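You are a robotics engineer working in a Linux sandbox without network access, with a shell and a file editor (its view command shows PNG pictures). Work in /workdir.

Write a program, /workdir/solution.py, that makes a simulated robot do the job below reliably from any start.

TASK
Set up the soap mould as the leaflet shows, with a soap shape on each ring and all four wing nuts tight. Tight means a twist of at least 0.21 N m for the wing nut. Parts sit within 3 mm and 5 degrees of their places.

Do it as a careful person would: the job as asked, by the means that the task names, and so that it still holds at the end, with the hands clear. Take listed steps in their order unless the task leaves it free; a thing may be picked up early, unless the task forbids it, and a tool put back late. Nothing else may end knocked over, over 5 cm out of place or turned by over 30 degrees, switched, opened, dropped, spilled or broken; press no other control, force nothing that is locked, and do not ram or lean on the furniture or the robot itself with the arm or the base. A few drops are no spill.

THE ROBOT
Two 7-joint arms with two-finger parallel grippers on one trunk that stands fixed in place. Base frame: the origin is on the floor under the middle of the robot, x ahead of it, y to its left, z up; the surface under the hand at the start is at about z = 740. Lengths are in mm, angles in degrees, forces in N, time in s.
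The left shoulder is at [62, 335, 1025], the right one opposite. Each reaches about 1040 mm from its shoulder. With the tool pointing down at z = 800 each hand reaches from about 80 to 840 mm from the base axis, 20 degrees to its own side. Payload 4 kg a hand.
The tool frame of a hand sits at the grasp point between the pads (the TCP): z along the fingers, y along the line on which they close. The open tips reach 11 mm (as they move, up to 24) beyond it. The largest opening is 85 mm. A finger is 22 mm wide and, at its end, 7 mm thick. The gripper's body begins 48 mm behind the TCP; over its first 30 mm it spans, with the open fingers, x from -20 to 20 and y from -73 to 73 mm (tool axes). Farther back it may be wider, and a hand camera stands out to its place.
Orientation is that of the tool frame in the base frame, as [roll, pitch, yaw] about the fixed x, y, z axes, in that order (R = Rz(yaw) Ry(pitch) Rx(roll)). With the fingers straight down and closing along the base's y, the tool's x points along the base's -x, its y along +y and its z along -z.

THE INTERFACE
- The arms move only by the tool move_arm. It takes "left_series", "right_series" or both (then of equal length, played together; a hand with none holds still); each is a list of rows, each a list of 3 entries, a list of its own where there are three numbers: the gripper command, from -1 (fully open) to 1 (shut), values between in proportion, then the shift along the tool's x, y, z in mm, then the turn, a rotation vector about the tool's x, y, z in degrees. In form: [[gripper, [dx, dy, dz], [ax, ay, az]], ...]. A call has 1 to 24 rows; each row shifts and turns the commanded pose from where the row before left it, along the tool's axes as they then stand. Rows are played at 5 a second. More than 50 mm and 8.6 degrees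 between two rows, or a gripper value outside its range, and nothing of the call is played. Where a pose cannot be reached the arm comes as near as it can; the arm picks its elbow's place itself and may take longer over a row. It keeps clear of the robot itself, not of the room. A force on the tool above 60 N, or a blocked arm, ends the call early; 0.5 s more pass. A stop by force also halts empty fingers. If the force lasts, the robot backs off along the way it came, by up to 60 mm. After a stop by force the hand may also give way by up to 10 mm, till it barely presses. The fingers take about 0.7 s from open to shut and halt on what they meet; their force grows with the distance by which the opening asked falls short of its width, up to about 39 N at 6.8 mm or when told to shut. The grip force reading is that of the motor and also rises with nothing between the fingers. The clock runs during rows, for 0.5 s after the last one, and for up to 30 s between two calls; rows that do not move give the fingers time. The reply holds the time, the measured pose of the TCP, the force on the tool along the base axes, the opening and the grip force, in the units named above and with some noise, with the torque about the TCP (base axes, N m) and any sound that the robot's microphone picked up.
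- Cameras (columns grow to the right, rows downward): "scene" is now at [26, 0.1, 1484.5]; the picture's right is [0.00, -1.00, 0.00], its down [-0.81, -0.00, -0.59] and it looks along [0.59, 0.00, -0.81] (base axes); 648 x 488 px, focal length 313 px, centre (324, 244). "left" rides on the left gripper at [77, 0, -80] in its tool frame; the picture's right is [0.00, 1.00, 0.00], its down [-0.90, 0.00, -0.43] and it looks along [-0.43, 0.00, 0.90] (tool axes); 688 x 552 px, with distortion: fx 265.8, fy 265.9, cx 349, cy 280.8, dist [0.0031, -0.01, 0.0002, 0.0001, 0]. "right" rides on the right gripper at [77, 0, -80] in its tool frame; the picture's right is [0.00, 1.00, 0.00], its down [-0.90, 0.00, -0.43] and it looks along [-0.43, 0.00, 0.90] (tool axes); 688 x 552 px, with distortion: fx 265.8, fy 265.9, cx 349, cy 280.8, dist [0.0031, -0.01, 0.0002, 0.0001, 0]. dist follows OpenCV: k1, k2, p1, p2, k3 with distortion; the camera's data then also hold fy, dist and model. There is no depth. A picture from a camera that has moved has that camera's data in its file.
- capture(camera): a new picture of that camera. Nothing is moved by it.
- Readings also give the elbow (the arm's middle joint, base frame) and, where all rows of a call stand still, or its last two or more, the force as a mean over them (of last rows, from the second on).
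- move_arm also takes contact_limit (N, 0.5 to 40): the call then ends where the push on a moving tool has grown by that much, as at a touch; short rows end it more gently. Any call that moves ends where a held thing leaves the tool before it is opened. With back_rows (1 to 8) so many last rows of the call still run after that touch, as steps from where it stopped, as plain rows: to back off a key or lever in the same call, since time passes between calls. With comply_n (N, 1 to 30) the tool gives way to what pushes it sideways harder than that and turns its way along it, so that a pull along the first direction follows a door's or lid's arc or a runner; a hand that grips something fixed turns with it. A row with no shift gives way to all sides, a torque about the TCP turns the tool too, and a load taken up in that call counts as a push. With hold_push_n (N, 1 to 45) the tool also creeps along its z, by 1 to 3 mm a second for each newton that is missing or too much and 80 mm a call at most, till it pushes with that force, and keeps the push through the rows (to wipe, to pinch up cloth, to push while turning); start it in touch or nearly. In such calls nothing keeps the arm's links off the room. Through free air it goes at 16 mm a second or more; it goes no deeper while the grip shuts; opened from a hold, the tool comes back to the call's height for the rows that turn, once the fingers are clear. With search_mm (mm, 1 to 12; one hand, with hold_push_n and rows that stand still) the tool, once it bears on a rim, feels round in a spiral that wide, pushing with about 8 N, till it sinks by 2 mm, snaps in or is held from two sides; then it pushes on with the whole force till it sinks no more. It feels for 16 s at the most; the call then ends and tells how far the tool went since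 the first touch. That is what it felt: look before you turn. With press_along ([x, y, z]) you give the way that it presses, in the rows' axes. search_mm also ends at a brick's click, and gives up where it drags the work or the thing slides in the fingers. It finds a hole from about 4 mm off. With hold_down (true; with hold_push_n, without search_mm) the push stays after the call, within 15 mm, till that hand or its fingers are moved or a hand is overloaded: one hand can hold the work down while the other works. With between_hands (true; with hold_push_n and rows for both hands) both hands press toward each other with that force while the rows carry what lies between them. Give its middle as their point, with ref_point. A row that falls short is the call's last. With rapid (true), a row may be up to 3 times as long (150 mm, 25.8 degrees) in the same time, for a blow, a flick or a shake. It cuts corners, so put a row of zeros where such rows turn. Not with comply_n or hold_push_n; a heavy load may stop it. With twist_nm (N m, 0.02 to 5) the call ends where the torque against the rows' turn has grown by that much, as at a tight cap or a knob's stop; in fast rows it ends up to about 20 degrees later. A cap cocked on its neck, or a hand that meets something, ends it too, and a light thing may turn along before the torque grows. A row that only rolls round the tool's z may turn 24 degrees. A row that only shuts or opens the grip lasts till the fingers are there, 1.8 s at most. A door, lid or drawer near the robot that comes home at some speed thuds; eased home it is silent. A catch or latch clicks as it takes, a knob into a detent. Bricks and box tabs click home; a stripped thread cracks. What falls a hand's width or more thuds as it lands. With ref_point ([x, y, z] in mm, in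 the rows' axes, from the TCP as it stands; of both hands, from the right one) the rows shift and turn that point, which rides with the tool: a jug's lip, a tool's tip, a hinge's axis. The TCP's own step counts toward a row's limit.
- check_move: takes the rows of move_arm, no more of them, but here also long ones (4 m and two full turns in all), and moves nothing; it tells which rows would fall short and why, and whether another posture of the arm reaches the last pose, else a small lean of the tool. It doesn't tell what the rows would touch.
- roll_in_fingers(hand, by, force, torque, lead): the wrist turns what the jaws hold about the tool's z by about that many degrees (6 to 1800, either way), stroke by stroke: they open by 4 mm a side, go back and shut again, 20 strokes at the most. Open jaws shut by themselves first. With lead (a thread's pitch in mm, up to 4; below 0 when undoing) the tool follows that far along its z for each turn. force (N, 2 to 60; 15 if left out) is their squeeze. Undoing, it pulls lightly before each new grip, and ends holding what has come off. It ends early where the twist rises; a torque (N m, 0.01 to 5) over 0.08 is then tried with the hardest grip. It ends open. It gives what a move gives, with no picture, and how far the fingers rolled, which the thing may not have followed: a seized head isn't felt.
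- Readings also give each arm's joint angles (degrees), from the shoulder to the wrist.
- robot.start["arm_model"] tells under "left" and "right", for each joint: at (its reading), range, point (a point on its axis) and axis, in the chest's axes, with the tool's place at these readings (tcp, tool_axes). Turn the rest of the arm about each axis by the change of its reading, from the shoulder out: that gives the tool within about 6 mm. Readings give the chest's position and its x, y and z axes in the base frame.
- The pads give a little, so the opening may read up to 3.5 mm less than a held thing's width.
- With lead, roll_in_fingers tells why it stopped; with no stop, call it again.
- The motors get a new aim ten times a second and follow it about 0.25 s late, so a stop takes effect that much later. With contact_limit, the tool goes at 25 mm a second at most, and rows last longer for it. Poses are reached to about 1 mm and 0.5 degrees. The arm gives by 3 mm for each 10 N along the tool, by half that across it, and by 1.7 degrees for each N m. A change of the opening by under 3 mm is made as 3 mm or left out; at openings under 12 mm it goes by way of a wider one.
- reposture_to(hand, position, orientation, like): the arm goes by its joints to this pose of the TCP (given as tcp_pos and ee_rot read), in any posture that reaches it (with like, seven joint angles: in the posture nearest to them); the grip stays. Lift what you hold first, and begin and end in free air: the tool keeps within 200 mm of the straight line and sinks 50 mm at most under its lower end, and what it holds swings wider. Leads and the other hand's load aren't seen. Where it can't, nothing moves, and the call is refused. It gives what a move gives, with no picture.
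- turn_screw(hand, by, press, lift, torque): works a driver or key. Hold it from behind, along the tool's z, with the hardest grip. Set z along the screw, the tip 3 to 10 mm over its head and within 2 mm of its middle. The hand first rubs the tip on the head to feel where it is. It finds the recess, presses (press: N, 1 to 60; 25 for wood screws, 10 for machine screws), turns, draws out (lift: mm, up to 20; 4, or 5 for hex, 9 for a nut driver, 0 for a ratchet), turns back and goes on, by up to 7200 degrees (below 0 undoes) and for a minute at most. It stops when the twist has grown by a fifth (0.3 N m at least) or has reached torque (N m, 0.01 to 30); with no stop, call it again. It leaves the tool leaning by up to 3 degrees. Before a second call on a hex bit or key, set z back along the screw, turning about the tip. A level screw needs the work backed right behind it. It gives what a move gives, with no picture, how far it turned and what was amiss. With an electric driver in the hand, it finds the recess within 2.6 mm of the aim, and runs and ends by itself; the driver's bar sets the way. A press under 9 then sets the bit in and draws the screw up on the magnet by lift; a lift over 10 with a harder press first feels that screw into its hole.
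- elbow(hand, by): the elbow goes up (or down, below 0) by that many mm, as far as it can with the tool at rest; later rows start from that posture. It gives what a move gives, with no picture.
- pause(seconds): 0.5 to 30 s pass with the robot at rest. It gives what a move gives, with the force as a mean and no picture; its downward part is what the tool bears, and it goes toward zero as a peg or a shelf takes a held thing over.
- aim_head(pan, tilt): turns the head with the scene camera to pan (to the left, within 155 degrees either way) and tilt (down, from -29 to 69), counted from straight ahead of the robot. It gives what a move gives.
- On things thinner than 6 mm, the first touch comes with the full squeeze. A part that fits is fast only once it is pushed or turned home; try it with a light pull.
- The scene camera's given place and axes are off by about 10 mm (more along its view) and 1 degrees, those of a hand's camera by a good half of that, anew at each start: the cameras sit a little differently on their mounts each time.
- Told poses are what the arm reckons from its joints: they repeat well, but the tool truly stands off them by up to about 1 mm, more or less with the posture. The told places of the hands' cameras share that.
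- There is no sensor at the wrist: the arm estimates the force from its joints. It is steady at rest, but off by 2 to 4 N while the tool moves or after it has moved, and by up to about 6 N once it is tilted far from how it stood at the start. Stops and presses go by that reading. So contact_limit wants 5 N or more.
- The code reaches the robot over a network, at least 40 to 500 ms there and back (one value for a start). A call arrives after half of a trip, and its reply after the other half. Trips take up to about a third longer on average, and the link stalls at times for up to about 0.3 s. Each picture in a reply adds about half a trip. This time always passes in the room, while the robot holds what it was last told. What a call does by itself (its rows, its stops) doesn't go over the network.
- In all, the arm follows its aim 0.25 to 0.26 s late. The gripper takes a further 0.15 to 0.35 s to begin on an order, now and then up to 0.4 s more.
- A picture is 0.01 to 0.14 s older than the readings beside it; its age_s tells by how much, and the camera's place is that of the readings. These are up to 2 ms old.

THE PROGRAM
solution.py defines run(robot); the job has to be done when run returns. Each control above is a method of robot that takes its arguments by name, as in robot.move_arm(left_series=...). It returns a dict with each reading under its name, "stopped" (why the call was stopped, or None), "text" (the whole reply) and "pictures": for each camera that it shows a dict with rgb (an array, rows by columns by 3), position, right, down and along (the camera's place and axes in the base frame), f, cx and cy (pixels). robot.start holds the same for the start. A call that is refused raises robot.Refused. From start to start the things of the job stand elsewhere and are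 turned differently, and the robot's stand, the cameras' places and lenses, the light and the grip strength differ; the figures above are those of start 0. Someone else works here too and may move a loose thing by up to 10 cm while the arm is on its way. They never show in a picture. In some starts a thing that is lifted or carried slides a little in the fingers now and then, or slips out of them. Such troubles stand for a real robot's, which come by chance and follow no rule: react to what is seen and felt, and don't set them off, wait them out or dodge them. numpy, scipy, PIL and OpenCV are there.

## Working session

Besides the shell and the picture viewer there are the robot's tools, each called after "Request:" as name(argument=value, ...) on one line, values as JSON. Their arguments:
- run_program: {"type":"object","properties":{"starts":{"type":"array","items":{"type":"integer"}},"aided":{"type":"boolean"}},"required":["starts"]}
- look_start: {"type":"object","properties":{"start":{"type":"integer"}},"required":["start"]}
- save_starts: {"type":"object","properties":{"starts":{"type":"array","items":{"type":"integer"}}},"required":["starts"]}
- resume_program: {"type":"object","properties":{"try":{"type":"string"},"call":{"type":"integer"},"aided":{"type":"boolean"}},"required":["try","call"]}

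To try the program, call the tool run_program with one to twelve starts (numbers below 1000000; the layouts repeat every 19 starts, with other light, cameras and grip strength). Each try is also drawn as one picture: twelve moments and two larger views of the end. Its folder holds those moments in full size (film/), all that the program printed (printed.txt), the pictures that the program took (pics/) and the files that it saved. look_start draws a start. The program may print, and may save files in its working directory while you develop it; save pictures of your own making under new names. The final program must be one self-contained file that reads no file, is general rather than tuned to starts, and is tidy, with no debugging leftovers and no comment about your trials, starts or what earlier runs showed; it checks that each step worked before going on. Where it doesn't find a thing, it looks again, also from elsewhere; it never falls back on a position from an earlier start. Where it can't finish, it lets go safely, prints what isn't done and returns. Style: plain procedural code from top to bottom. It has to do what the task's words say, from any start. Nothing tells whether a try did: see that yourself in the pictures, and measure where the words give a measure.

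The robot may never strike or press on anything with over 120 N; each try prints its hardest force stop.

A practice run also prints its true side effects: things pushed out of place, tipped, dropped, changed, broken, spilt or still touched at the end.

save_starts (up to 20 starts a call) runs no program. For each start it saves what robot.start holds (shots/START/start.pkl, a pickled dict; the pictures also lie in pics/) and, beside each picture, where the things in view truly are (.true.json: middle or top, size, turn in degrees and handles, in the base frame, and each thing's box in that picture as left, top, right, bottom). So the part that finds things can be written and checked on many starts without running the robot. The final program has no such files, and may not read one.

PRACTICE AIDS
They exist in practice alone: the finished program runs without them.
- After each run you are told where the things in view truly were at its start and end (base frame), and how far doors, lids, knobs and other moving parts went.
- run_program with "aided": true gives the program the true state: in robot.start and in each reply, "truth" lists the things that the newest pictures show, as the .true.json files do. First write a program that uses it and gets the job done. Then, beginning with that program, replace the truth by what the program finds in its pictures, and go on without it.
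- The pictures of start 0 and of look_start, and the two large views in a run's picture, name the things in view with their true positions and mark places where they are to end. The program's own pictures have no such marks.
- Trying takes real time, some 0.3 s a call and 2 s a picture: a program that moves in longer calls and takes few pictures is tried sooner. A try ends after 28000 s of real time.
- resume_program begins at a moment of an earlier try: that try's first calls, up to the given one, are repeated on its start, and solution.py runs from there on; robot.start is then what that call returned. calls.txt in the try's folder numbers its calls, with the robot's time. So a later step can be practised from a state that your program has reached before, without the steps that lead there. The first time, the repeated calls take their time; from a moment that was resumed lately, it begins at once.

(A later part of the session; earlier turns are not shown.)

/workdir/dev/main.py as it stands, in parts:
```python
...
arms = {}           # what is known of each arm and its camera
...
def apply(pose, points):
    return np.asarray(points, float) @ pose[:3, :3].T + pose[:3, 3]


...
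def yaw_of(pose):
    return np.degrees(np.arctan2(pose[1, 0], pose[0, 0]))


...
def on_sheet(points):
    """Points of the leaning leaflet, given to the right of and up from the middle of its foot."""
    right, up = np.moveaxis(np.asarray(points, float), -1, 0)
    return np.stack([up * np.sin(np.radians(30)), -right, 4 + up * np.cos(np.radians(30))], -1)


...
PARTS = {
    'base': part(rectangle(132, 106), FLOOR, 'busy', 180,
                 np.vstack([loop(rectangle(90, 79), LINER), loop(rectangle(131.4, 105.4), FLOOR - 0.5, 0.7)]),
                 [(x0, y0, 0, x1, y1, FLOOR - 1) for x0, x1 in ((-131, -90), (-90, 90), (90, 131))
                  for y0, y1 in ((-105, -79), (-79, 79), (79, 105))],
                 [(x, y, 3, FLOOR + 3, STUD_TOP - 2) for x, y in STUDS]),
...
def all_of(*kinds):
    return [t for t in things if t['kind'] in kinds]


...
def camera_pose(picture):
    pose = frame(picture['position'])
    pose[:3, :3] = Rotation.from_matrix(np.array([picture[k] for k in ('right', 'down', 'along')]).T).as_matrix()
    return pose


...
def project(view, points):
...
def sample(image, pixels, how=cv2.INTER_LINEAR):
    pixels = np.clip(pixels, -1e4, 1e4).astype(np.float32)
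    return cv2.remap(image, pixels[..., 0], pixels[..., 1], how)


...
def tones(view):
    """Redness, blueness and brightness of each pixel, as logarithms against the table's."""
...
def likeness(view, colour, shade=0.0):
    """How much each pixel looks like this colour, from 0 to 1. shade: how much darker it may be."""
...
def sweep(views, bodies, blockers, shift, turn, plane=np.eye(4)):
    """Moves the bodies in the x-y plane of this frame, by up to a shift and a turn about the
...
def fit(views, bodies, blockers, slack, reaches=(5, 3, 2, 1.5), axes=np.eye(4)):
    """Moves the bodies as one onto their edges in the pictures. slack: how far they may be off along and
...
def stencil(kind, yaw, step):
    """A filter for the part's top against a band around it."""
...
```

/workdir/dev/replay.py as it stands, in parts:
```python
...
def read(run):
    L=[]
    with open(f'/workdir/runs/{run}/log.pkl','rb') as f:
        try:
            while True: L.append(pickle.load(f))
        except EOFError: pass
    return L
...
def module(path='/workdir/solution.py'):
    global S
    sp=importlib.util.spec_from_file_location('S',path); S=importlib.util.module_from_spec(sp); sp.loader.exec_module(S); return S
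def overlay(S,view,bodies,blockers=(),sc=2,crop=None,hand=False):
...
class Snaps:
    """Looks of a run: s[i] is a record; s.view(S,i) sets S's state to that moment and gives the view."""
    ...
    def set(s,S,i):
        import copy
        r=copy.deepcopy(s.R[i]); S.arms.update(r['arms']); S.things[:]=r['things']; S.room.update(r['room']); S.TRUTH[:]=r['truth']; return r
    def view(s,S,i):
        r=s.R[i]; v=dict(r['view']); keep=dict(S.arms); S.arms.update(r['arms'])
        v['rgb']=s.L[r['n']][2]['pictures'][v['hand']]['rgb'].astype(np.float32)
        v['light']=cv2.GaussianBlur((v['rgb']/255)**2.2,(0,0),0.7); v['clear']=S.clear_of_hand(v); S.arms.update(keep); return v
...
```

```bash
cd /workdir; python3 - <<'EOF'
import cv2,numpy as np
ims=[cv2.imread(f'runs/029_start54/pics/{n}_left.png') for n in ('069','074','079')]
cv2.imwrite('dev/g.png',np.hstack(ims))
EOF
cat > /tmp/t.py <<'EOF'
import sys; sys.path.insert(0,'/workdir/dev')
from replay import *
S=module(); s=Snaps('029_start54')
for i in range(len(s.R)-3,len(s.R)):
    s.set(S,i); v=s.view(S,i); sheet=S.all_of('leaflet')[0]['pose']; print(sheet[:3,3],S.yaw_of(sheet))
    xs, ys = np.arange(-150, 150, 1.5), np.arange(-120, 120, 1.5)
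    px=S.project(v, S.apply(sheet, S.on_sheet(S.PLAN + S.PLAN_SCALE * np.dstack(np.meshgrid(xs, ys)))))
    t=S.sample(S.tones(v),px); print(S.arms['left']['table'])
    ims=[S.sample(v['rgb'],px)[...,::-1]]
    for k in S.SOAPS:
        sc=S.sample(S.likeness(v,S.PARTS[k]['colour'])*v['clear'],px).astype(np.float32)
        print(k,max(cv2.filter2D(sc,-1,S.stencil(k,y,1.5)).max() for y in (0,180)))
        ims.append(np.dstack([sc*255]*3))
    cv2.imwrite(f'/tmp/p{i%3}.png',np.hstack(ims))
cv2.imwrite('/workdir/dev/g2.png',cv2.resize(np.vstack([cv2.imread(f'/tmp/p{i}.png') for i in range(3)]),None,fx=1.5,fy=1.5))
EOF
OMP_NUM_THREADS=1 python3 /tmp/t.py
```

```text
[804.53 234.09 740.  ] -4.064232993253968
[-0.02 -0.02  5.11]
heart 0.37090448
star 0.82744586
flower 0.76229656
[804.53 234.09 740.  ] -4.064232993253968
[-0.02 -0.02  5.11]
heart 0.6383892
star 0.6171965
flower 0.88381535
[804.53 234.09 740.  ] -4.064232993253968
[-0.02 -0.02  5.11]
heart 0.66131943
star 0.8450117
flower 0.8816932[ WARN:0@0.693] global loadsave.cpp:1063 imwrite_ Unsupported depth image for selected encoder is fallbacked to CV_8U.
```

View /workdir/dev/g.png

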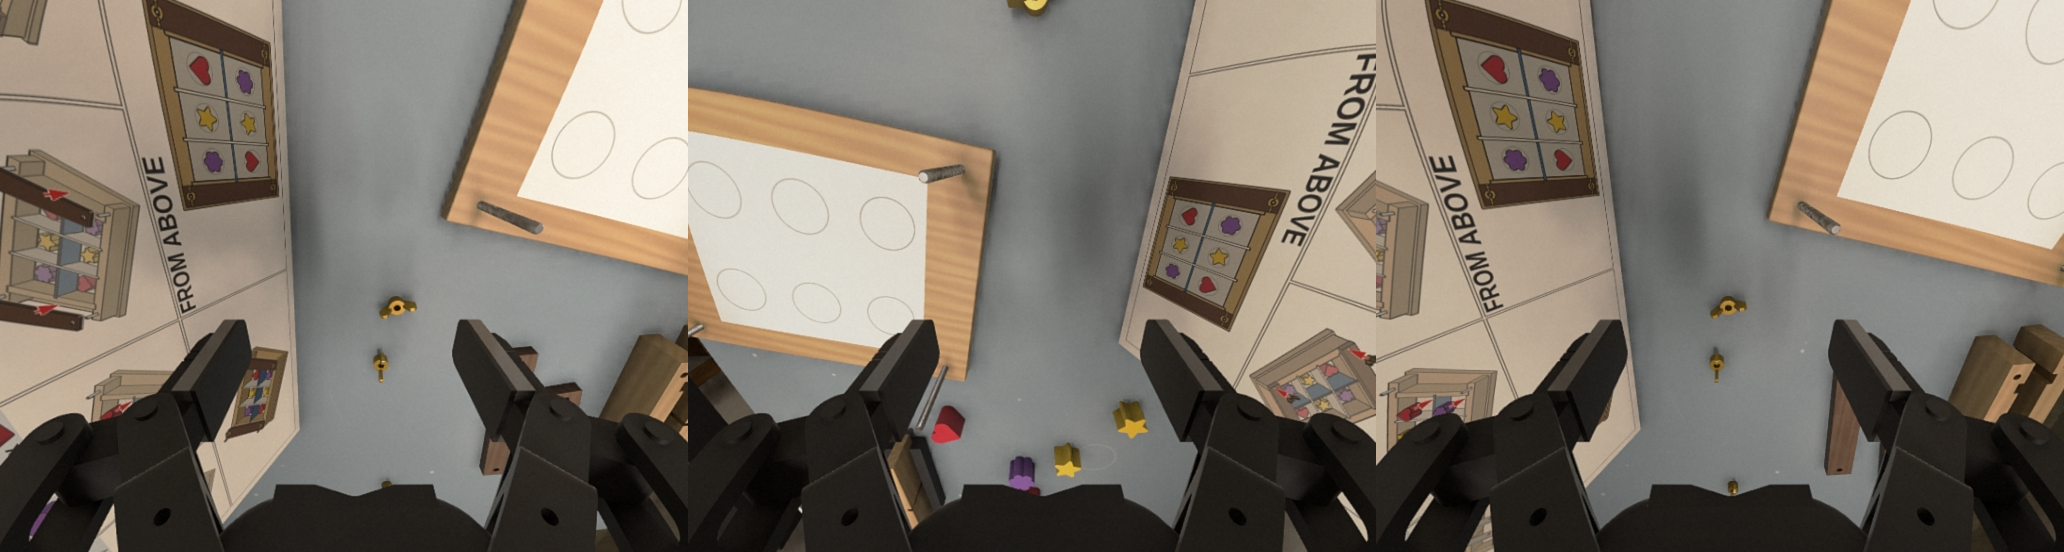

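View /workdir/dev/g2.png

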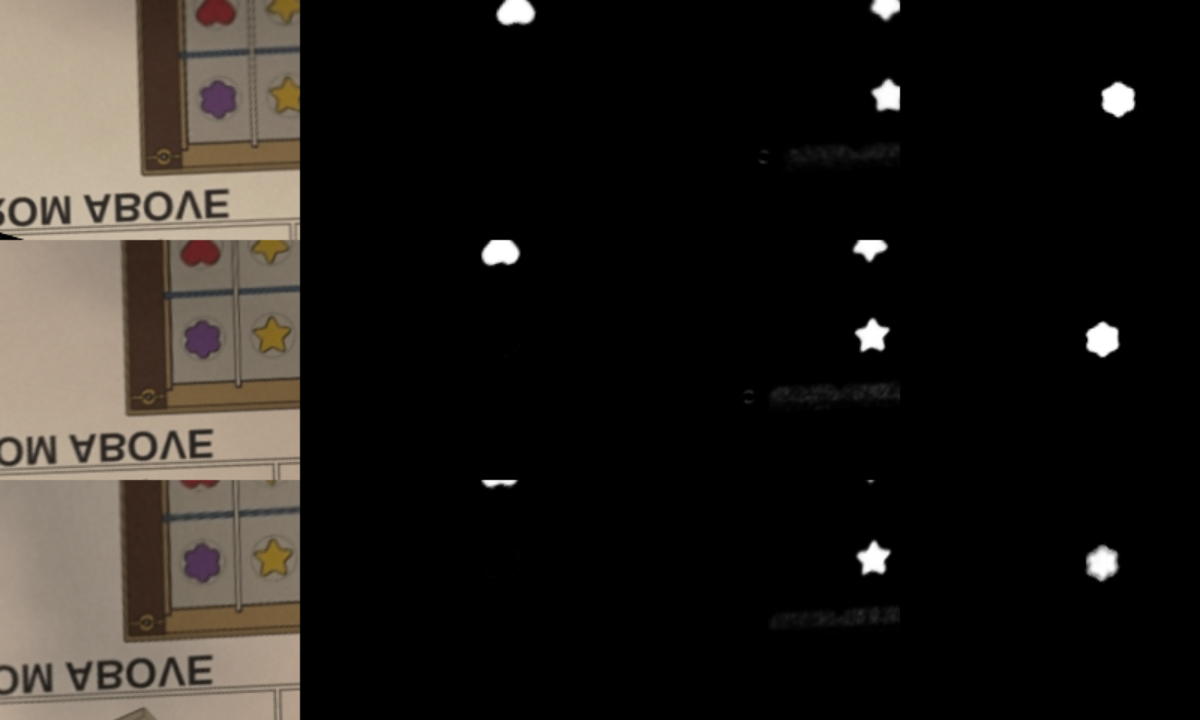

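```bash
cd /workdir; ls runs/029_start54/pics | head -12; cat > /tmp/t.py <<'EOF'
import sys; sys.path.insert(0,'/workdir/dev')
from replay import *
S=module(); s=Snaps('029_start54')
print(s.R[0]['things'][0]['pose'][:3,3],S.yaw_of(s.R[0]['things'][0]['pose']))
caps=[l for l in s.L[1:] if l[0]=='capture' and l[1]['camera']=='scene']; print(len(caps))
p=caps[-1][2]['pictures']['scene']
v=dict(pose=S.camera_pose(p),focal=np.full(2,p['f']),dist=np.zeros(5),centre=np.array([p['cx'],p['cy']]))
im=cv2.resize(p['rgb'][...,::-1],None,fx=2,fy=2)
for r,c in ((s.R[0],(0,0,255)),(s.R[-1],(0,255,0))):
    cv2.polylines(im,[(S.project(v,S.apply(r['things'][0]['pose'],S.SHEET))*2).astype(np.int32)],True,c,1)
i=len(s.R)-4; s.set(S,i+1); leaf=S.all_of('leaflet')[0]
vs=[s.view(S,k) for k in range(i+1)]
for w in vs: w['pose']=w['tool']@S.arms[w['hand']]['mount']
print(S.fit(vs,[dict(leaf)],[],S.ON_TABLE))
for sh in (25,50,70):
    b=dict(s.R[0]['things'][0]); S.sweep(vs,[b],[],sh,4); print(sh,S.fit(vs,[b],[],S.ON_TABLE,(12,8,5,3,2)),b['pose'][:3,3],S.yaw_of(b['pose']))
cv2.polylines(im,[(S.project(v,S.apply(b['pose'],S.SHEET))*2).astype(np.int32)],True,(255,0,0),1)
ims=[cv2.resize(overlay(S,w,[leaf]),None,fx=0.3,fy=0.3) for w in vs]
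while len(ims)%4: ims.append(ims[0]*0)
cv2.imwrite('/workdir/dev/g2.png',np.vstack([np.hstack(ims[k:k+4]) for k in range(0,len(ims),4)]))
cv2.imwrite('/workdir/dev/g.png',im[:600])
EOF
OMP_NUM_THREADS=1 python3 /tmp/t.py
```

```text
000_left.json
000_left.png
000_right.json
000_right.png
000_scene.json
000_scene.png
005_scene.json
005_scene.png
008_left.json
008_left.png
012_left.json
012_left.png
[830. 220. 740.] -4.899999999999999
1
0.2947495232824344
25 0.6536804838526633 [803.99 260.79 740.  ] -7.133446684869349
50 0.9694656488549618 [780.56 199.83 740.  ] -7.19600986293202
70 0.9022685908651972 [781.43 207.57 740.  ] -7.181454463731355
```

View /workdir/dev/g.png

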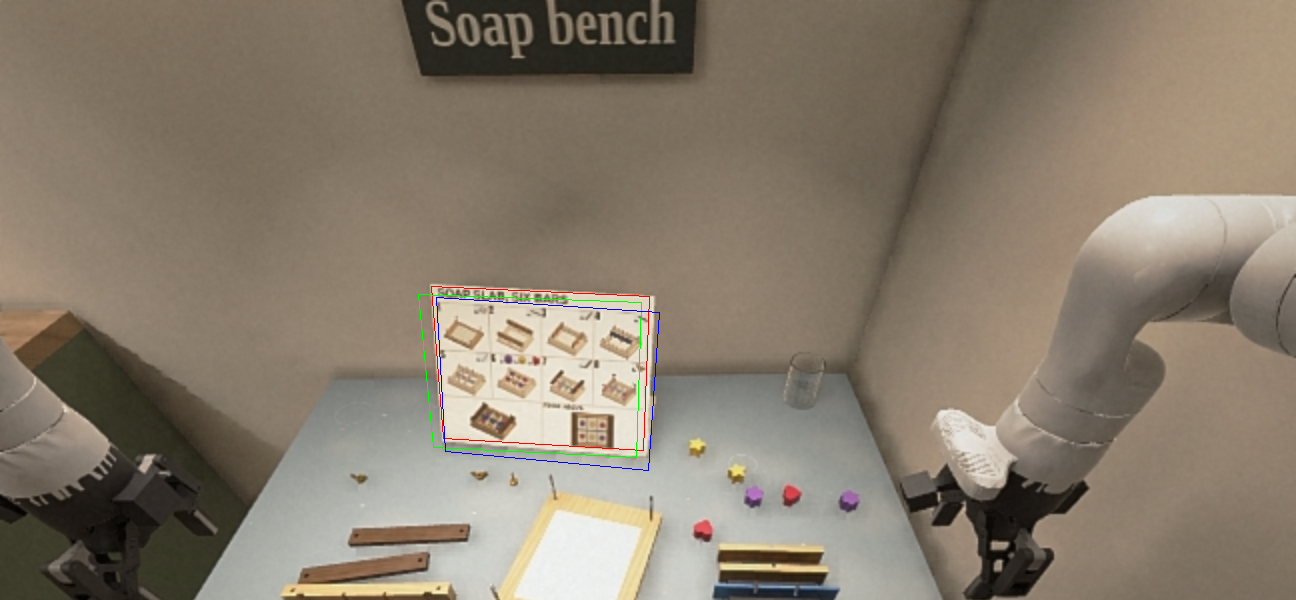

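```bash
cd /workdir; for s in 53 40; do echo == $s; grep -v "^  #" runs/029_start$s/debug.txt | grep -v "stock\|found\|base from\|trials\|line up" | cut -c1-150 | sed -n '5,150p' | head -$([ $s = 53 ] && echo 75 || echo 0); done; python3 - <<'EOF'
import cv2,glob,numpy as np
for s in (53,50,40,44):
    im=cv2.imread(f'/workdir/runs/029_start{s}/film.png'); cv2.imwrite(f'/tmp/f{s}.png',im[600:])
cv2.imwrite('/workdir/dev/g.png',np.vstack([cv2.imread(f'/tmp/f{s}.png') for s in (53,50,40,44)]))
EOF
```

```text
== 53
long wall left 133  
      hover long wall 0.99 err [-0.2  0.1  0. ] -0.4 tilt 0.0/0
      near long wall 0.99 err [-0.4  0.2  0. ] -0.4 tilt 0.0/0
      width 20.1 20.0
DROP PLAN {2, 3, 5}
      side view 0.97 [-0.1 -0.5  0.2]
      held 0.88 mould 0.97 slid [ 0.3  0.1 -0.1] [-0.   0.1 -0. ]
             long wall 0.88 err [-0.1 -0.  -0.1] 0.0 tilt 0.1/0
      off [ -0.6  -0.8 -35.1] [ 0.1  0.1 -0.2]
      side view 0.98 [ 0.2 -0.6  0.1]
      held 0.88 mould 0.97 slid [0.  0.  0.1] [-0.  0.  0.]
             long wall 0.88 err [-0.2  0.5 -0.2] 0.0 tilt 0.2/0
      off [-0.8 -0.1  0.2] [ 0.1  0.1 -0.2]
      lowered to 63.0 [ 0.8  0.9 -0.3]
      wiggle 1.5 [-0.4 -0.2 -6.5] False [ 1.4  1.7 -1.2]
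      lowered to -0.4 [0.8 0.  1.2]
      side view 0.98 [ 0.  -0.8 -0.2]
      held 0.89 mould 0.94 slid [-0.2  0.2 -0.6] [ 0.  -0.2 -0. ]
             long wall 0.89 err [-0.2  0.5  0.2] -0.0 tilt 0.0/0
      miss long wall [-0.3 -0.1  0. ] [ 0.  -0.   0.1]
      standing long wall 0.96 err [-0.1  0.4  0.1] -0.1 tilt 0.0/0
      miss long wall [-0.8  0.1  0. ] [ 0.  -0.   0.1]
long wall left 97  
      hover long wall 0.98 err [ 0.2 -0.2 -0. ] -0.4 tilt 0.0/0
      near long wall 0.99 err [ 0.4 -0.2 -0. ] -0.4 tilt 0.0/0
      width 20.1 20.0
RELAY-TEST drop long wall 106 0.92
Trying again: dropped.
      fallen long wall 0.89 err [ 0.8 -0.5 -0.1] 0.4 tilt 87.4/90
long wall right 29 RELAY HANDOVER
      near long wall 0.90 err [ 0.5 -0.9 -0.1] 0.3 tilt 87.4/90
      width 39.9 40.9
      meeting long wall 0.89 err [-0.3  0.4 -0. ] 0.2 tilt 47.2/132
      taker None 20.1 [0.5 0.6 4.4] [-1.5 -0.7 -1.9]
      side view 0.97 [ 0.4 -0.2 -0. ]
      held 0.59 mould 0.95 slid [-1.3  0.1  1. ] [-0.  0.  0.]
             long wall 0.59 err [-0.1  0.3 -0.1] -0.1 tilt 0.4/180
      off [  0.7  -1.4 -34. ] [ 0.3  0.2 -0. ]
      side view 0.95 [ 0.3 -0.4 -0.6]
      held 0.66 mould 0.96 slid [-0.   0.  -0.3] [0. 0. 0.]
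             long wall 0.66 err [-0.4  0.2  0.2] -0.1 tilt 0.3/179
      off [ 0.2 -0.   0.1] [-0.2 -0.3 -0.1]
      lowered to 63.2 [ 1.1  2.4 -0.1]
      wiggle 1.5 [ 0.3 -0.1 -7.6] False [0.6 1.2 0.6]
      lowered to -0.1 [0.2 2.2 3.1]
      side view 0.95 [ 0.6 -0.5 -0.4]
      held 0.63 mould 0.88 slid [0.  0.1 0.3] [ 0. -0. -0.]
             long wall 0.63 err [-0.3  0.6 -0.3] -0.2 tilt 0.2/180
      miss long wall [-0.7 -0.6 -0.5] [-0.1  0.2 -0.1]
      standing long wall 0.82 err [0.  0.3 0. ] -0.1 tilt 0.0/180
      miss long wall [-0.7 -0.8  0. ] [ 0.  -0.   0.1]
end wall left 146  
      hover end wall 0.93 err [-0.4 -0.5 -0. ] -0.2 tilt 0.0/0
      near end wall 0.93 err [-0.3 -0.1 -0. ] -0.2 tilt 0.0/0
      width 12.0 11.4
RELAY-TEST drop end wall 190 0.62
Trying again: dropped.
      fallen end wall 0.85 err [0.6 0.4 0.2] 0.6 tilt 22.9/23
end wall left 191 RELAY 
      near end wall 0.94 err [1.  0.6 0.2] 0.6 tilt 22.9/23
      width 12.0 13.1
end wall right 143  
      hover end wall 0.96 err [-0.6  0.2 -0. ] -0.0 tilt 0.0/0
      near end wall 0.94 err [-0.4  0.5 -0. ] -0.0 tilt 0.0/0
      width 12.0 11.4
      side view 0.87 [-0.2  0.8  0.3]
      held 0.83 mould 0.91 slid [0.  0.2 0. ] [0.  0.  0.2]
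             end wall 0.83 err [-0.1  0.1 -0.1] -0.2 tilt 0.3/0
      off [  1.1   0.  -55. ] [-0.  -0.4 -0.1]
      side view 0.85 [0.  0.9 0.1]
      held 0.81 mould 0.84 slid [ 0.3 -0.   0.2] [0. 0. 0.]
             end wall 0.81 err [ 0.1 -0.   0.3] -0.2 tilt 0.0/0
      off [-0.5  0.2 -0.4] [-0.  -0.   0.1]
      lowered to 39.7 [1.9 0.2 2. ]
      wiggle 1.5 [ 0.  -0.1 -5.2] False [2.2 0.7 4.4]
== 40
```

View /workdir/dev/g.png

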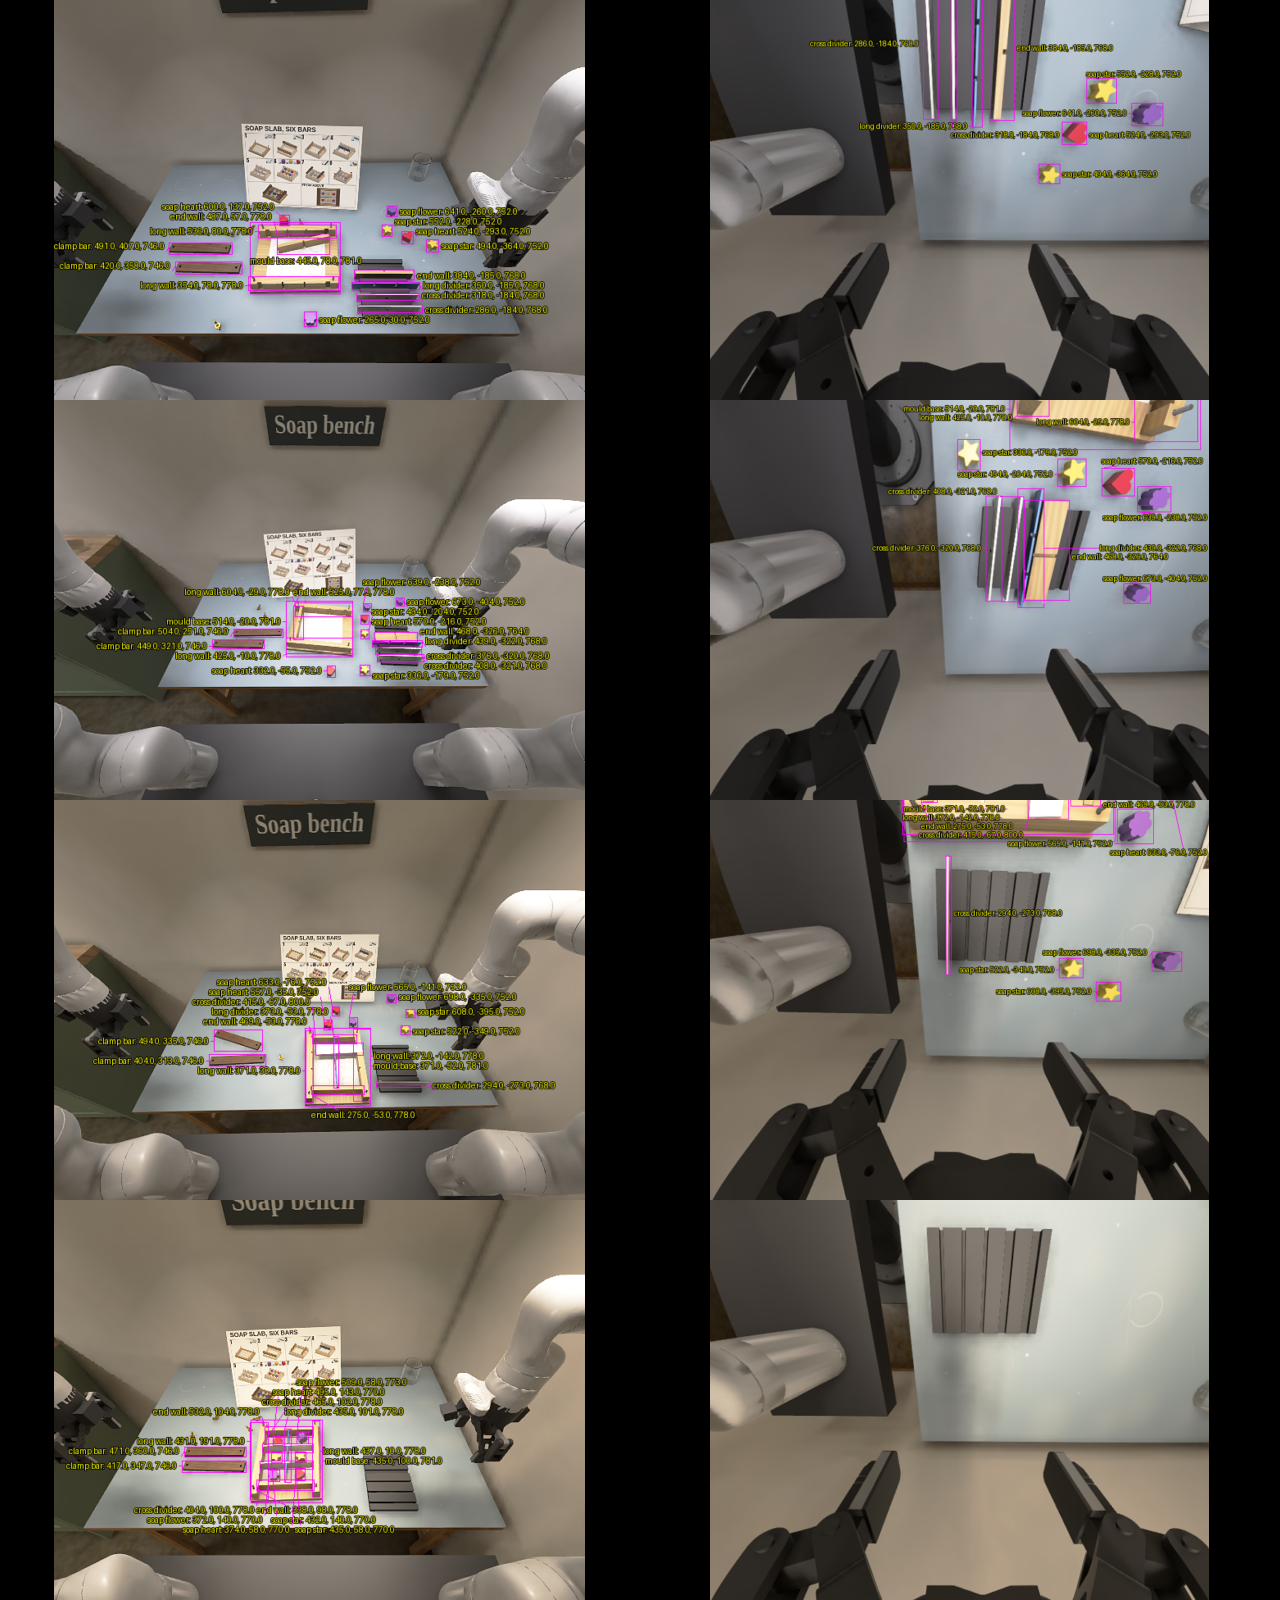

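```bash
cd /workdir; f=runs/029_start40/debug.txt; n=$(grep -n "^cross divider" $f | head -1 | cut -d: -f1); sed -n "$n,\$p" $f | grep -v "pause\|stock\|trials\|line up" | cut -c1-190 | head -22; echo ...;  sed -n "$n,\$p" $f | grep -v "^  #\|stock\|trials\|line up\|side view" | cut -c1-150 | sed -n '12,80p'
```

```text
cross divider right 117  
  # 335 move_arm left {} t 607.4 [329.8, 480.6, 1029.9] [180.0, 0.1, 90.1] w 85.3 F [1.5, 0.3, 1.2] M [-0.15, 0.15, -0.11]  []
  # 336 move_arm right {} t 611.3 [325.0, -247.5, 872.7] [180.0, -0.1, 89.8] w 85.3 F [1.0, 1.1, 1.3] M [-0.12, 0.05, -0.01]  []
      hover cross divider 0.93 err [ 1.6 -0.8 -8. ] -0.1 tilt 0.0/0
cross divider right 102  
  # 339 move_arm right {} t 615.8 [293.2, -245.1, 873.6] [-179.8, 12.5, 90.3] w 85.3 F [0.6, 1.8, 0.1] M [-0.19, -0.04, -0.1]  []
      hover cross divider 0.86 err [ 1.3 -0.  -0. ] -0.1 tilt 0.0/0
  # 342 move_arm right {} t 618.8 [293.1, -245.6, 827.2] [179.9, 12.0, 90.1] w 13.2 F [1.3, 1.1, 0.3] M [-0.13, 0.14, -0.01]  []
      near cross divider 0.85 err [ 1.2  0.1 -0. ] -0.1 tilt 0.0/0
  # 345 move_arm right {} t 621.0 [293.5, -245.4, 821.9] [-179.6, 12.0, 89.7] w 13.2 F [0.6, 2.0, 0.9] M [-0.23, 0.04, -0.02]  []
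  # 346 move_arm right {'contact_limit': 8} t 623.7 [293.5, -245.1, 783.9] [179.9, 12.0, 90.1] w 13.2 F [0.8, 1.8, 2.9] M [-0.06, 0.02, 0.05]  []
  # 347 move_arm right {} t 624.9 [293.3, -245.1, 783.9] [179.9, 12.0, 90.0] w 4.1 F [0.3, 1.9, 2.4] M [-0.07, 0.05, 0.01]  []
      width 4.1 4.0
  # 348 move_arm right {} t 626.1 [292.7, -245.5, 804.5] [179.9, 12.0, 90.0] w 4.1 F [2.2, 1.2, 0.5] M [-0.03, 0.32, -0.2]  []
  # 349 move_arm right {} t 628.8 [403.8, -27.2, 893.3] [-180.0, 12.1, 90.0] w 4.1 F [0.2, -1.2, 1.1] M [0.26, -0.21, 0.01]  []
      held 0.38 mould 0.80 slid [ 0.5 -1.5  0. ] [-0.   0.   1.3]
             cross divider 0.38 err [-0.9  0.2 18.7] -1.1 tilt 0.4/0
Trying again: the cross divider is not to be seen in the fingers.
  # 352 move_arm right {} t 632.9 [294.1, -245.3, 829.5] [-179.9, 11.8, 91.2] w 4.1 F [1.1, 1.1, 1.1] M [-0.06, 0.04, -0.04]  []
  # 353 move_arm right {} t 633.7 [295.3, -246.0, 812.6] [179.8, 12.3, 91.3] w 4.1 F [0.4, -1.7, 35.0] M [-0.18, 0.2, 0.06]  []
  # 354 move_arm right {} t 634.9 [294.8, -245.2, 802.3] [179.7, 12.1, 91.1] w 4.1 F [0.7, 0.4, 36.3] M [-0.18, 0.2, -0.07]  []
  # 355 move_arm right {} t 635.7 [294.5, -245.2, 801.6] [179.7, 12.1, 91.1] w 4.1 F [1.1, 1.0, 35.9] M [-0.25, 0.19, -0.1]  []
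...
      near cross divider 0.84 err [ 1.6  0.1 -0. ] -0.0 tilt 0.0/0
      width 4.1 4.0
RELAY-TEST drop cross divider 394 0.89
Trying again: dropped.
      found 0.18 cross divider 0.41 err [ 86.6  22.  -32. ] -2.8 tilt 0.0/90
      found 0.14 cross divider 0.37 err [-173.2  186.3  -32. ] -2.9 tilt 0.0/90
      found 0.12 cross divider 0.90 err [-21. 118. -40.] 87.4 tilt 0.0/90
cross divider right 101  
      hover cross divider 0.87 err [ 1.7 -1.9 -8. ] -0.2 tilt 0.0/0
cross divider right 85  
      hover cross divider 0.92 err [ 1.6 -2.2 -8. ] -0.2 tilt 0.0/0
      near cross divider 0.69 err [ 1.7 -2.9 -8. ] -0.3 tilt 0.0/0
      width 4.1 4.0
      held 0.81 mould 0.79 slid [-2.5  1.4 -0. ] [ 0.   0.  -0.1]
             cross divider 0.81 err [ 2.  -4.5 -7.6] 0.3 tilt 0.2/0
      off [ -1.9   3.1 -55.1] [-0.1 -0.2  0. ]
      held 0.77 mould 0.74 slid [-0.  0. -0.] [ 0. -0. -0.]
             cross divider 0.77 err [ 2.2 -4.2 -7.6] 0.3 tilt 0.4/0
      off [ 0.1  1.  -0.7] [-0.1  0.3  0.1]
      lowered to 37.7 [0.9 1.2 1. ]
      wiggle 1.5 [ 0.3  0.6 -2.5] False [0.6 0.7 8.6]
      lowered to 34.4 [1.3 1.4 1.2]
      wiggle 1.5 [ 0.6 -0.2  1. ] True [ 0.6  1.8 -0.7]
      lowered to 34.6 [-0.4  1.4  0.2]
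      wiggle 2.2 [ 0.4 -0.5  0.5] True [ 0.4  1.1 -0.3]
      lowered to 34.6 [0.6 1.3 1.5]
      wiggle 3 [0.2 0.3 0.3] True [1.8 0.8 0.1]
      lowered to 34.4 [0.9 2.4 1.5]
      held 0.72 mould 0.79 slid [ 0.6  0.1 -0. ] [-0.  -0.  -0.2]
             cross divider 0.72 err [ 2.  -3.4 -8.8] 0.3 tilt 0.2/2
      off [ -1.8  -1.9 -20. ] [-0.1 -0.   0.1]
      held 0.76 mould 0.77 slid [ 0.  -0.1 -0. ] [ 0.  -0.   0.1]
             cross divider 0.76 err [ 2.2 -3.8 -8.8] 0.2 tilt 0.2/2
      off [ 0.3 -0.3  0. ] [-0.1  0.   0.2]
      lowered to 38.2 [0.4 0.8 1.3]
      wiggle 1.5 [-0.5  0.  -3.5] False [0.6 0.9 7.1]
      lowered to 34.8 [0.2 2.1 1.2]
      wiggle 1.5 [ 0.7 -0.8  0.7] True [-0.2  1.4 -1.7]
      lowered to 34.9 [-0.1  1.7  1.4]
      wiggle 2.2 [-0.3 -0.6  0.6] True [ 0.4  1.6 -0.2]
      lowered to 35.1 [0.4 1.3 0.4]
      wiggle 3 [0.7 0.2 0.5] True [1.  0.8 0.8]
      lowered to 34.9 [1.3 0.9 1.1]
      held 0.78 mould 0.80 slid [1.4 0.4 0. ] [ 0.  -0.  -0.5]
             cross divider 0.78 err [ 2.2 -2.4 -8.7] 0.8 tilt 0.4/2
      off [ -0.5  -3.3 -18.9] [-0.3 -0.1 -0.5]
      held 0.73 mould 0.78 slid [ 0.1  0.1 -0. ] [ 0.  -0.  -0.1]
             cross divider 0.73 err [ 3.2 -1.9 -9.2] 0.4 tilt 0.2/2
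      off [-0.4 -0.3 -0.5] [ 0.2 -0.1 -0.1]
      lowered to 37.1 [-0.2  1.3  0.9]
      wiggle 1.5 [ 0.5  0.9 -2.9] False [1.6 0.6 6.8]
      lowered to 34.3 [0.3 0.6 1.3]
      wiggle 1.5 [ 0.  -0.4  0.6] True [ 0.7  0.8 -1.2]
      lowered to 34.3 [0.5 0.9 0.8]
      wiggle 2.2 [0.8 0.2 0.9] True [ 1.   1.6 -0.1]
      lowered to 34.1 [-0.3  1.9  2. ]
      wiggle 3 [0.5 0.  0.5] True [-0.2  2.   0.4]
      lowered to 34.4 [0.9 1.2 1.6]
Trying again: the cross divider does not go home.
cross divider right 102  
      hover cross divider 0.88 err [ 0.9 -1.7 -8. ] 0.1 tilt 0.0/0
cross divider right 85  
      hover cross divider 0.90 err [ 0.7  0.6 -0. ] 0.2 tilt 0.0/0
cross divider right 102  
      hover cross divider 0.88 err [ 0.9 -1.3 -8. ] 0.1 tilt 0.0/0
cross divider right 85  
      hover cross divider 0.92 err [ 1.  -1.1 -8. ] 0.2 tilt 0.0/0
      near cross divider 0.75 err [ 1.6 -1.8 -8. ] 0.1 tilt 0.0/0
      width 4.1 4.0
```

```bash
cd /workdir; f=runs/029_start46/debug.txt; n=$(grep -n "has not stayed" $f | head -1 | cut -d: -f1); sed -n "$((n-45)),$((n+2))p" $f | grep -v "pause\|trials" | cut -c1-190; grep "snug\|on stud" $f
```

```text
  # 807 move_arm left {} t 1322.7 [330.3, 480.7, 1030.1] [-179.9, 0.0, 90.0] w 84.8 F [0.9, -0.9, 0.4] M [0.33, 0.07, -0.1]  []
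  # 808 move_arm right {} t 1326.3 [297.1, 154.8, 857.2] [-179.9, 0.0, 75.1] w 85.1 F [0.0, -0.1, -0.1] M [0.13, -0.18, 0.08]  []
      hover wing nut 0.90 at [298.2 153.5 749. ] 165.4
  # 811 move_arm right {} t 1329.4 [298.5, 154.2, 795.3] [-179.9, 0.1, 75.1] w 41.2 F [-0.1, 0.8, 1.4] M [-0.12, -0.27, -0.04]  []
      near wing nut 0.78 at [298.4 153.5 749. ] 165.2
  # 814 move_arm right {} t 1331.6 [298.4, 153.3, 788.9] [-179.9, 0.0, 75.1] w 41.2 F [-0.9, 1.1, 1.5] M [-0.26, -0.29, 0.08]  []
  # 815 move_arm right {'contact_limit': 8} t 1333.5 [298.5, 153.0, 765.6] [-179.9, 0.0, 75.6] w 41.2 F [-1.6, 0.0, 2.0] M [0.07, -0.29, -0.1]  []
  # 816 move_arm right {} t 1335.0 [298.5, 153.2, 765.8] [-179.9, 0.0, 75.6] w 32.8 F [-1.6, 0.0, 2.1] M [0.08, -0.28, -0.07]  []
      width 32.8 32.6
  # 817 move_arm right {} t 1336.2 [298.2, 153.1, 786.4] [-179.9, -0.1, 75.6] w 32.8 F [0.6, 0.8, -0.1] M [-0.24, -0.06, -0.19]  []
  # 818 move_arm right {} t 1341.7 [496.5, 108.2, 890.4] [-180.0, -0.3, -78.5] w 32.8 F [-0.5, 0.6, -0.2] M [-0.28, -0.22, -0.09]  []
  # 819 move_arm right {} t 1342.9 [506.3, 105.0, 888.7] [-179.9, -0.1, -86.0] w 32.8 F [-1.3, 0.8, 1.5] M [0.04, -0.38, 0.03]  []
      held 0.78 mould 0.77 slid [ 0.2  0.2 -0. ] [-0.  -0.   0.6]
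             wing nut 0.78 at [505.9 105.  871.7] 3.4
      stud 0.68 [-0.1 -0.3]
      off [ -0.8  -0.  -14.7] [0.1 0.2 0.4]
  # 822 move_arm right {'contact_limit': 10} t 1345.8 [505.2, 105.2, 873.8] [-179.9, -0.1, -85.5] w 32.8 F [-0.7, 0.0, 1.2] M [0.13, -0.15, -0.26]  []
      held 0.79 mould 0.75 slid [-0.  0. -0.] [-0.   0.   0.5]
             wing nut 0.79 at [505.  105.  857.1] 3.5
      stud 0.40 [0.1 0.4]
      off [ 0.4  0.3 -0.1] [0.1 0.1 0.4]
  # 825 move_arm right {} t 1348.3 [505.9, 105.9, 854.3] [179.9, 0.2, -85.5] w 32.8 F [0.8, 0.6, 1.4] M [0.05, -0.25, 0.0]  []
  # 826 move_arm right {} t 1349.2 [505.6, 104.9, 854.3] [179.9, 0.2, -85.5] w 32.8 F [1.4, -0.4, 1.3] M [0.13, -0.1, -0.08]  []
  # 827 move_arm right {} t 1350.0 [505.5, 104.9, 854.2] [179.9, 0.2, -85.5] w 32.8 F [1.3, -0.4, 1.4] M [0.13, -0.1, -0.08]  []
  # 828 move_arm right {} t 1350.8 [505.4, 106.2, 854.2] [179.9, 0.2, -85.5] w 32.8 F [1.7, -0.2, 1.0] M [0.11, -0.14, -0.12]  []
  # 829 move_arm right {} t 1351.7 [505.1, 104.9, 854.2] [179.9, 0.2, -85.6] w 32.8 F [1.8, 0.6, 0.4] M [0.02, 0.01, -0.16]  []
  # 830 move_arm right {} t 1352.5 [506.3, 105.1, 854.1] [179.9, 0.2, -85.6] w 32.8 F [1.8, 0.4, -0.1] M [-0.07, 0.04, -0.14]  []
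      line up 5 [0.43 0.32 0.02] 0.48
  # 831 move_arm right {'contact_limit': 8} t 1353.7 [506.7, 105.5, 848.9] [179.9, 0.3, -85.5] w 32.8 F [1.9, 1.4, 5.0] M [-0.27, 0.32, -0.21]  []
      lowered to 6.7 [1.9 1.4 5. ]
  # 832 move_arm right {'contact_limit': 12} t 1359.1 [507.6, 107.5, 847.5] [-179.8, 0.6, -85.5] w 32.8 F [0.1, 2.3, 13.1] M [-0.41, 0.06, -0.14]  []
      wiggle 1.5 [ 0.9  2.  -1.4] False [ 0.1  2.3 13.1]
  # 833 move_arm right {'contact_limit': 8} t 1360.6 [507.5, 108.7, 840.4] [-179.7, 0.7, -85.4] w 32.8 F [2.1, 1.1, 12.0] M [0.2, 0.21, -0.11]  []
      lowered to -1.8 [ 2.1  1.1 12. ]
  # 834 move_arm right {} t 1362.2 [507.2, 108.7, 840.2] [-179.7, 0.7, -85.4] w 39.5 F [1.6, -0.5, 0.5] M [0.08, 0.1, -0.13]  []
  # 835 move_arm right {} t 1364.0 [506.9, 106.3, 921.7] [179.8, 0.3, -85.4] w 39.5 F [0.6, 1.0, 1.1] M [0.01, -0.05, -0.26]  []
  # 836 move_arm right {} t 1365.5 [507.0, 106.2, 921.5] [179.8, 0.3, -85.5] w 85.1 F [0.8, 1.3, 1.0] M [-0.28, 0.01, -0.2]  []
      standing wing nut 0.31 at [504.6 102.5 824.5] 27.4
Trying again: the wing nut has not stayed in its place.
  # 839 move_arm right {} t 1372.3 [327.8, -334.6, 1030.6] [179.9, 0.0, 89.9] w 85.1 F [0.6, 1.9, 0.0] M [-0.38, -0.06, 0.02]  []
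  # 840 move_arm left {} t 1375.9 [449.7, -32.1, 1003.9] [-179.7, -4.9, 90.1] w 84.8 F [0.0, 0.6, -1.9] M [0.04, -0.08, -0.08]  []
      on stud wing nut 0.80 at [293.7 -89.8 825. ] 0.7
      snug 0.01 [0.34 0.31 0.35 0.36 0.4  0.45 0.52 0.6 ]
      on stud wing nut 0.85 at [293.5 -89.9 819. ] -74.0
      on stud wing nut 0.84 at [281.9  89.7 825. ] -176.7
      not snug -0.02 [ 0.04 -0.06  0.07 -0.03]
      snug -0.04 [-0.03  0.57  0.64  0.64]
      on stud wing nut 0.89 at [281.7  89.4 819. ] 125.9
      on stud wing nut 0.82 at [516.8 -75.2 825. ] 2.4
      not snug 0.05 [ 0.06 -0.04 -0.17 -0.22]
      not snug -0.06 [-0.04  0.1   0.11  0.11]
      not snug -0.1 [ 0.1   0.08 -0.06  0.01]
      snug -0.07 [0.36 0.14 0.33 0.33 0.32 0.17 0.44 0.6  0.73]
      on stud wing nut 0.90 at [517.4 -75.  819. ] -62.5
      on stud wing nut 0.82 at [505.8 103.8 825. ] 4.3
      snug -0.08 [0.19 0.14 0.31 0.27 0.3  0.45 0.45 0.52 0.5  0.62]
      on stud wing nut 0.82 at [505.6 103.9 819. ] 92.1
```

```bash
cd /workdir; echo "height errors:"; grep -H "\(found [0-9.]*\|hover\|stock\) \(cross divider\|long divider\|end wall\) 0.[6-9]" runs/02[4-9]*/debug.txt | grep "\-\?8\. *\]" | grep "tilt 0.0/0" | awk -F: '{print $1, $2}' | cut -c1-130 | awk '{k=$1" "$2; c[k]++} END{for(k in c) print k,c[k]}' | sort; echo; python3 - <<'EOF'
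import glob,re
for f in sorted(glob.glob('/workdir/runs/02[5-9]*/debug.txt')):
    L=open(f).read().split('\n'); cur=None; out=[]; nuts=[]
    for l in L:
        m=re.match(r'(long wall|end wall|long divider|cross divider|clamp bar|wing nut|heart|star|flower) (left|right) ',l)
        if m: cur=dict(kind=m[1],hand=m[2],side=[],held=[],low=[],slid=[]); out.append(cur)
        elif cur:
            m=re.match(r'\s+side view ([\d.]+)',l)
            if m: cur['side'].append(float(m[1]))
            m=re.match(r'\s+held ([\d.]+) mould ([\d.]+) slid \[([^\]]*)\] \[([^\]]*)\]',l)
            if m:
                cur['held'].append(float(m[1])); a=[abs(float(x)) for x in m[3].split()]; b=[abs(float(x)) for x in m[4].split()]
                if max(a)>3 or max(b)>3: cur['slid'].append((max(a),max(b)))
            m=re.match(r'\s+lowered to (-?[\d.]+)',l)
            if m: cur['low'].append(float(m[1]))
    big=[c for c in out if c['held'] and c['kind'] not in('wing nut','heart','star','flower')]
    print(f.split('/')[3],'unwatched:',[c['kind'][:6]+c['hand'][0] for c in big if not c['side']],'weak:',[(c['kind'][:6],min(c['side'])) for c in big if c['side'] and min(c['side'])<=0.45],'slid',[(i,c['kind'][:6],c['slid']) for i,c in enumerate(out) if c['slid']],'nuts',[c['low'] for c in out if c['kind']=='wing nut' and c['low'] and (len(c['low'])>1)])
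EOF
```

```text
height errors:
runs/025_start31/debug.txt found 1
runs/026_start14/debug.txt hover 2
runs/026_start18/debug.txt hover 1
runs/026_start32/debug.txt found 1
runs/026_start32/debug.txt stock 1
runs/026_start35/debug.txt hover 2
runs/026_start36/debug.txt hover 2
runs/028_start14/debug.txt stock 1
runs/029_start40/debug.txt hover 7
runs/029_start44/debug.txt hover 3
runs/029_start46/debug.txt hover 1
runs/029_start50/debug.txt stock 1

025_start19 unwatched: [] weak: [] slid [] nuts []
025_start20 unwatched: [] weak: [] slid [] nuts []
025_start21 unwatched: [] weak: [] slid [] nuts []
025_start24 unwatched: [] weak: [] slid [] nuts []
025_start25 unwatched: [] weak: [] slid [] nuts []
025_start27 unwatched: [] weak: [] slid [] nuts []
025_start3 unwatched: [] weak: [] slid [] nuts []
025_start30 unwatched: [] weak: [] slid [] nuts []
025_start31 unwatched: [] weak: [] slid [] nuts []
025_start4 unwatched: [] weak: [] slid [] nuts []
025_start7 unwatched: [] weak: [] slid [] nuts []
025_start9 unwatched: [] weak: [] slid [] nuts []
026_start14 unwatched: [] weak: [] slid [(10, 'cross ', [(3.4, 2.5)])] nuts [[5.9, -1.1], [5.1, -0.5], [4.8, -0.9], [4.6, -0.6]]
026_start18 unwatched: [] weak: [] slid [] nuts [[4.8, -0.1], [5.4, 0.2], [4.3, 1.4]]
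026_start32 unwatched: [] weak: [] slid [] nuts []
026_start34 unwatched: [] weak: [] slid [(4, 'long d', [(3.5, 0.6)]), (16, 'wing n', [(4.5, 3.0)])] nuts [[5.1, -1.4], [11.0, 3.6, -1.7], [4.6, -0.6], [5.7, -1.2]]
026_start35 unwatched: [] weak: [] slid [(3, 'end wa', [(3.4, 3.7), (3.2, 3.1)])] nuts [[5.2, -1.5], [4.5, -1.1], [5.7, 1.3], [5.2, -0.8]]
026_start36 unwatched: [] weak: [] slid [(9, 'cross ', [(1.9, 3.5)])] nuts [[5.3, -0.4], [5.1, -0.1], [4.7, -0.5], [5.2, 0.3]]
026_start5 unwatched: [] weak: [] slid [] nuts []
027_start35 unwatched: [] weak: [] slid [] nuts []
028_start14 unwatched: [] weak: [] slid [] nuts []
029_start40 unwatched: ['cross r', 'cross r', 'cross r'] weak: [] slid [(4, 'end wa', [(3.5, 0.9)])] nuts []
029_start44 unwatched: ['end war'] weak: [] slid [(12, 'cross ', [(9.9, 0.4)])] nuts []
029_start46 unwatched: [] weak: [] slid [] nuts [[4.7, -0.9], [5.5, -0.9], [4.3, -0.4], [6.7, -1.8], [5.2, 0.2]]
029_start50 unwatched: [] weak: [] slid [] nuts []
029_start53 unwatched: [] weak: [] slid [(5, 'end wa', [(2.7, 13.2), (4.5, 12.1)]), (6, 'end wa', [(3.1, 12.9), (12.3, 10.9), (9.8, 0.1)]), (8, 'end wa', [(3.4, 13.5), (1.7, 12.3)]), (9, 'end wa', [(3.8, 13.2), (1.6, 11.5)]), (10, 'end wa', [(2.8, 12.7), (2.5, 12.6)]), (11, 'end wa', [(3.3, 13.4), (4.8, 13.7), (7.6, 0.1)]), (12, 'end wa', [(2.8, 12.9), (4.4, 12.4)])] nuts []
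029_start54 unwatched: [] weak: [] slid [] nuts []
```

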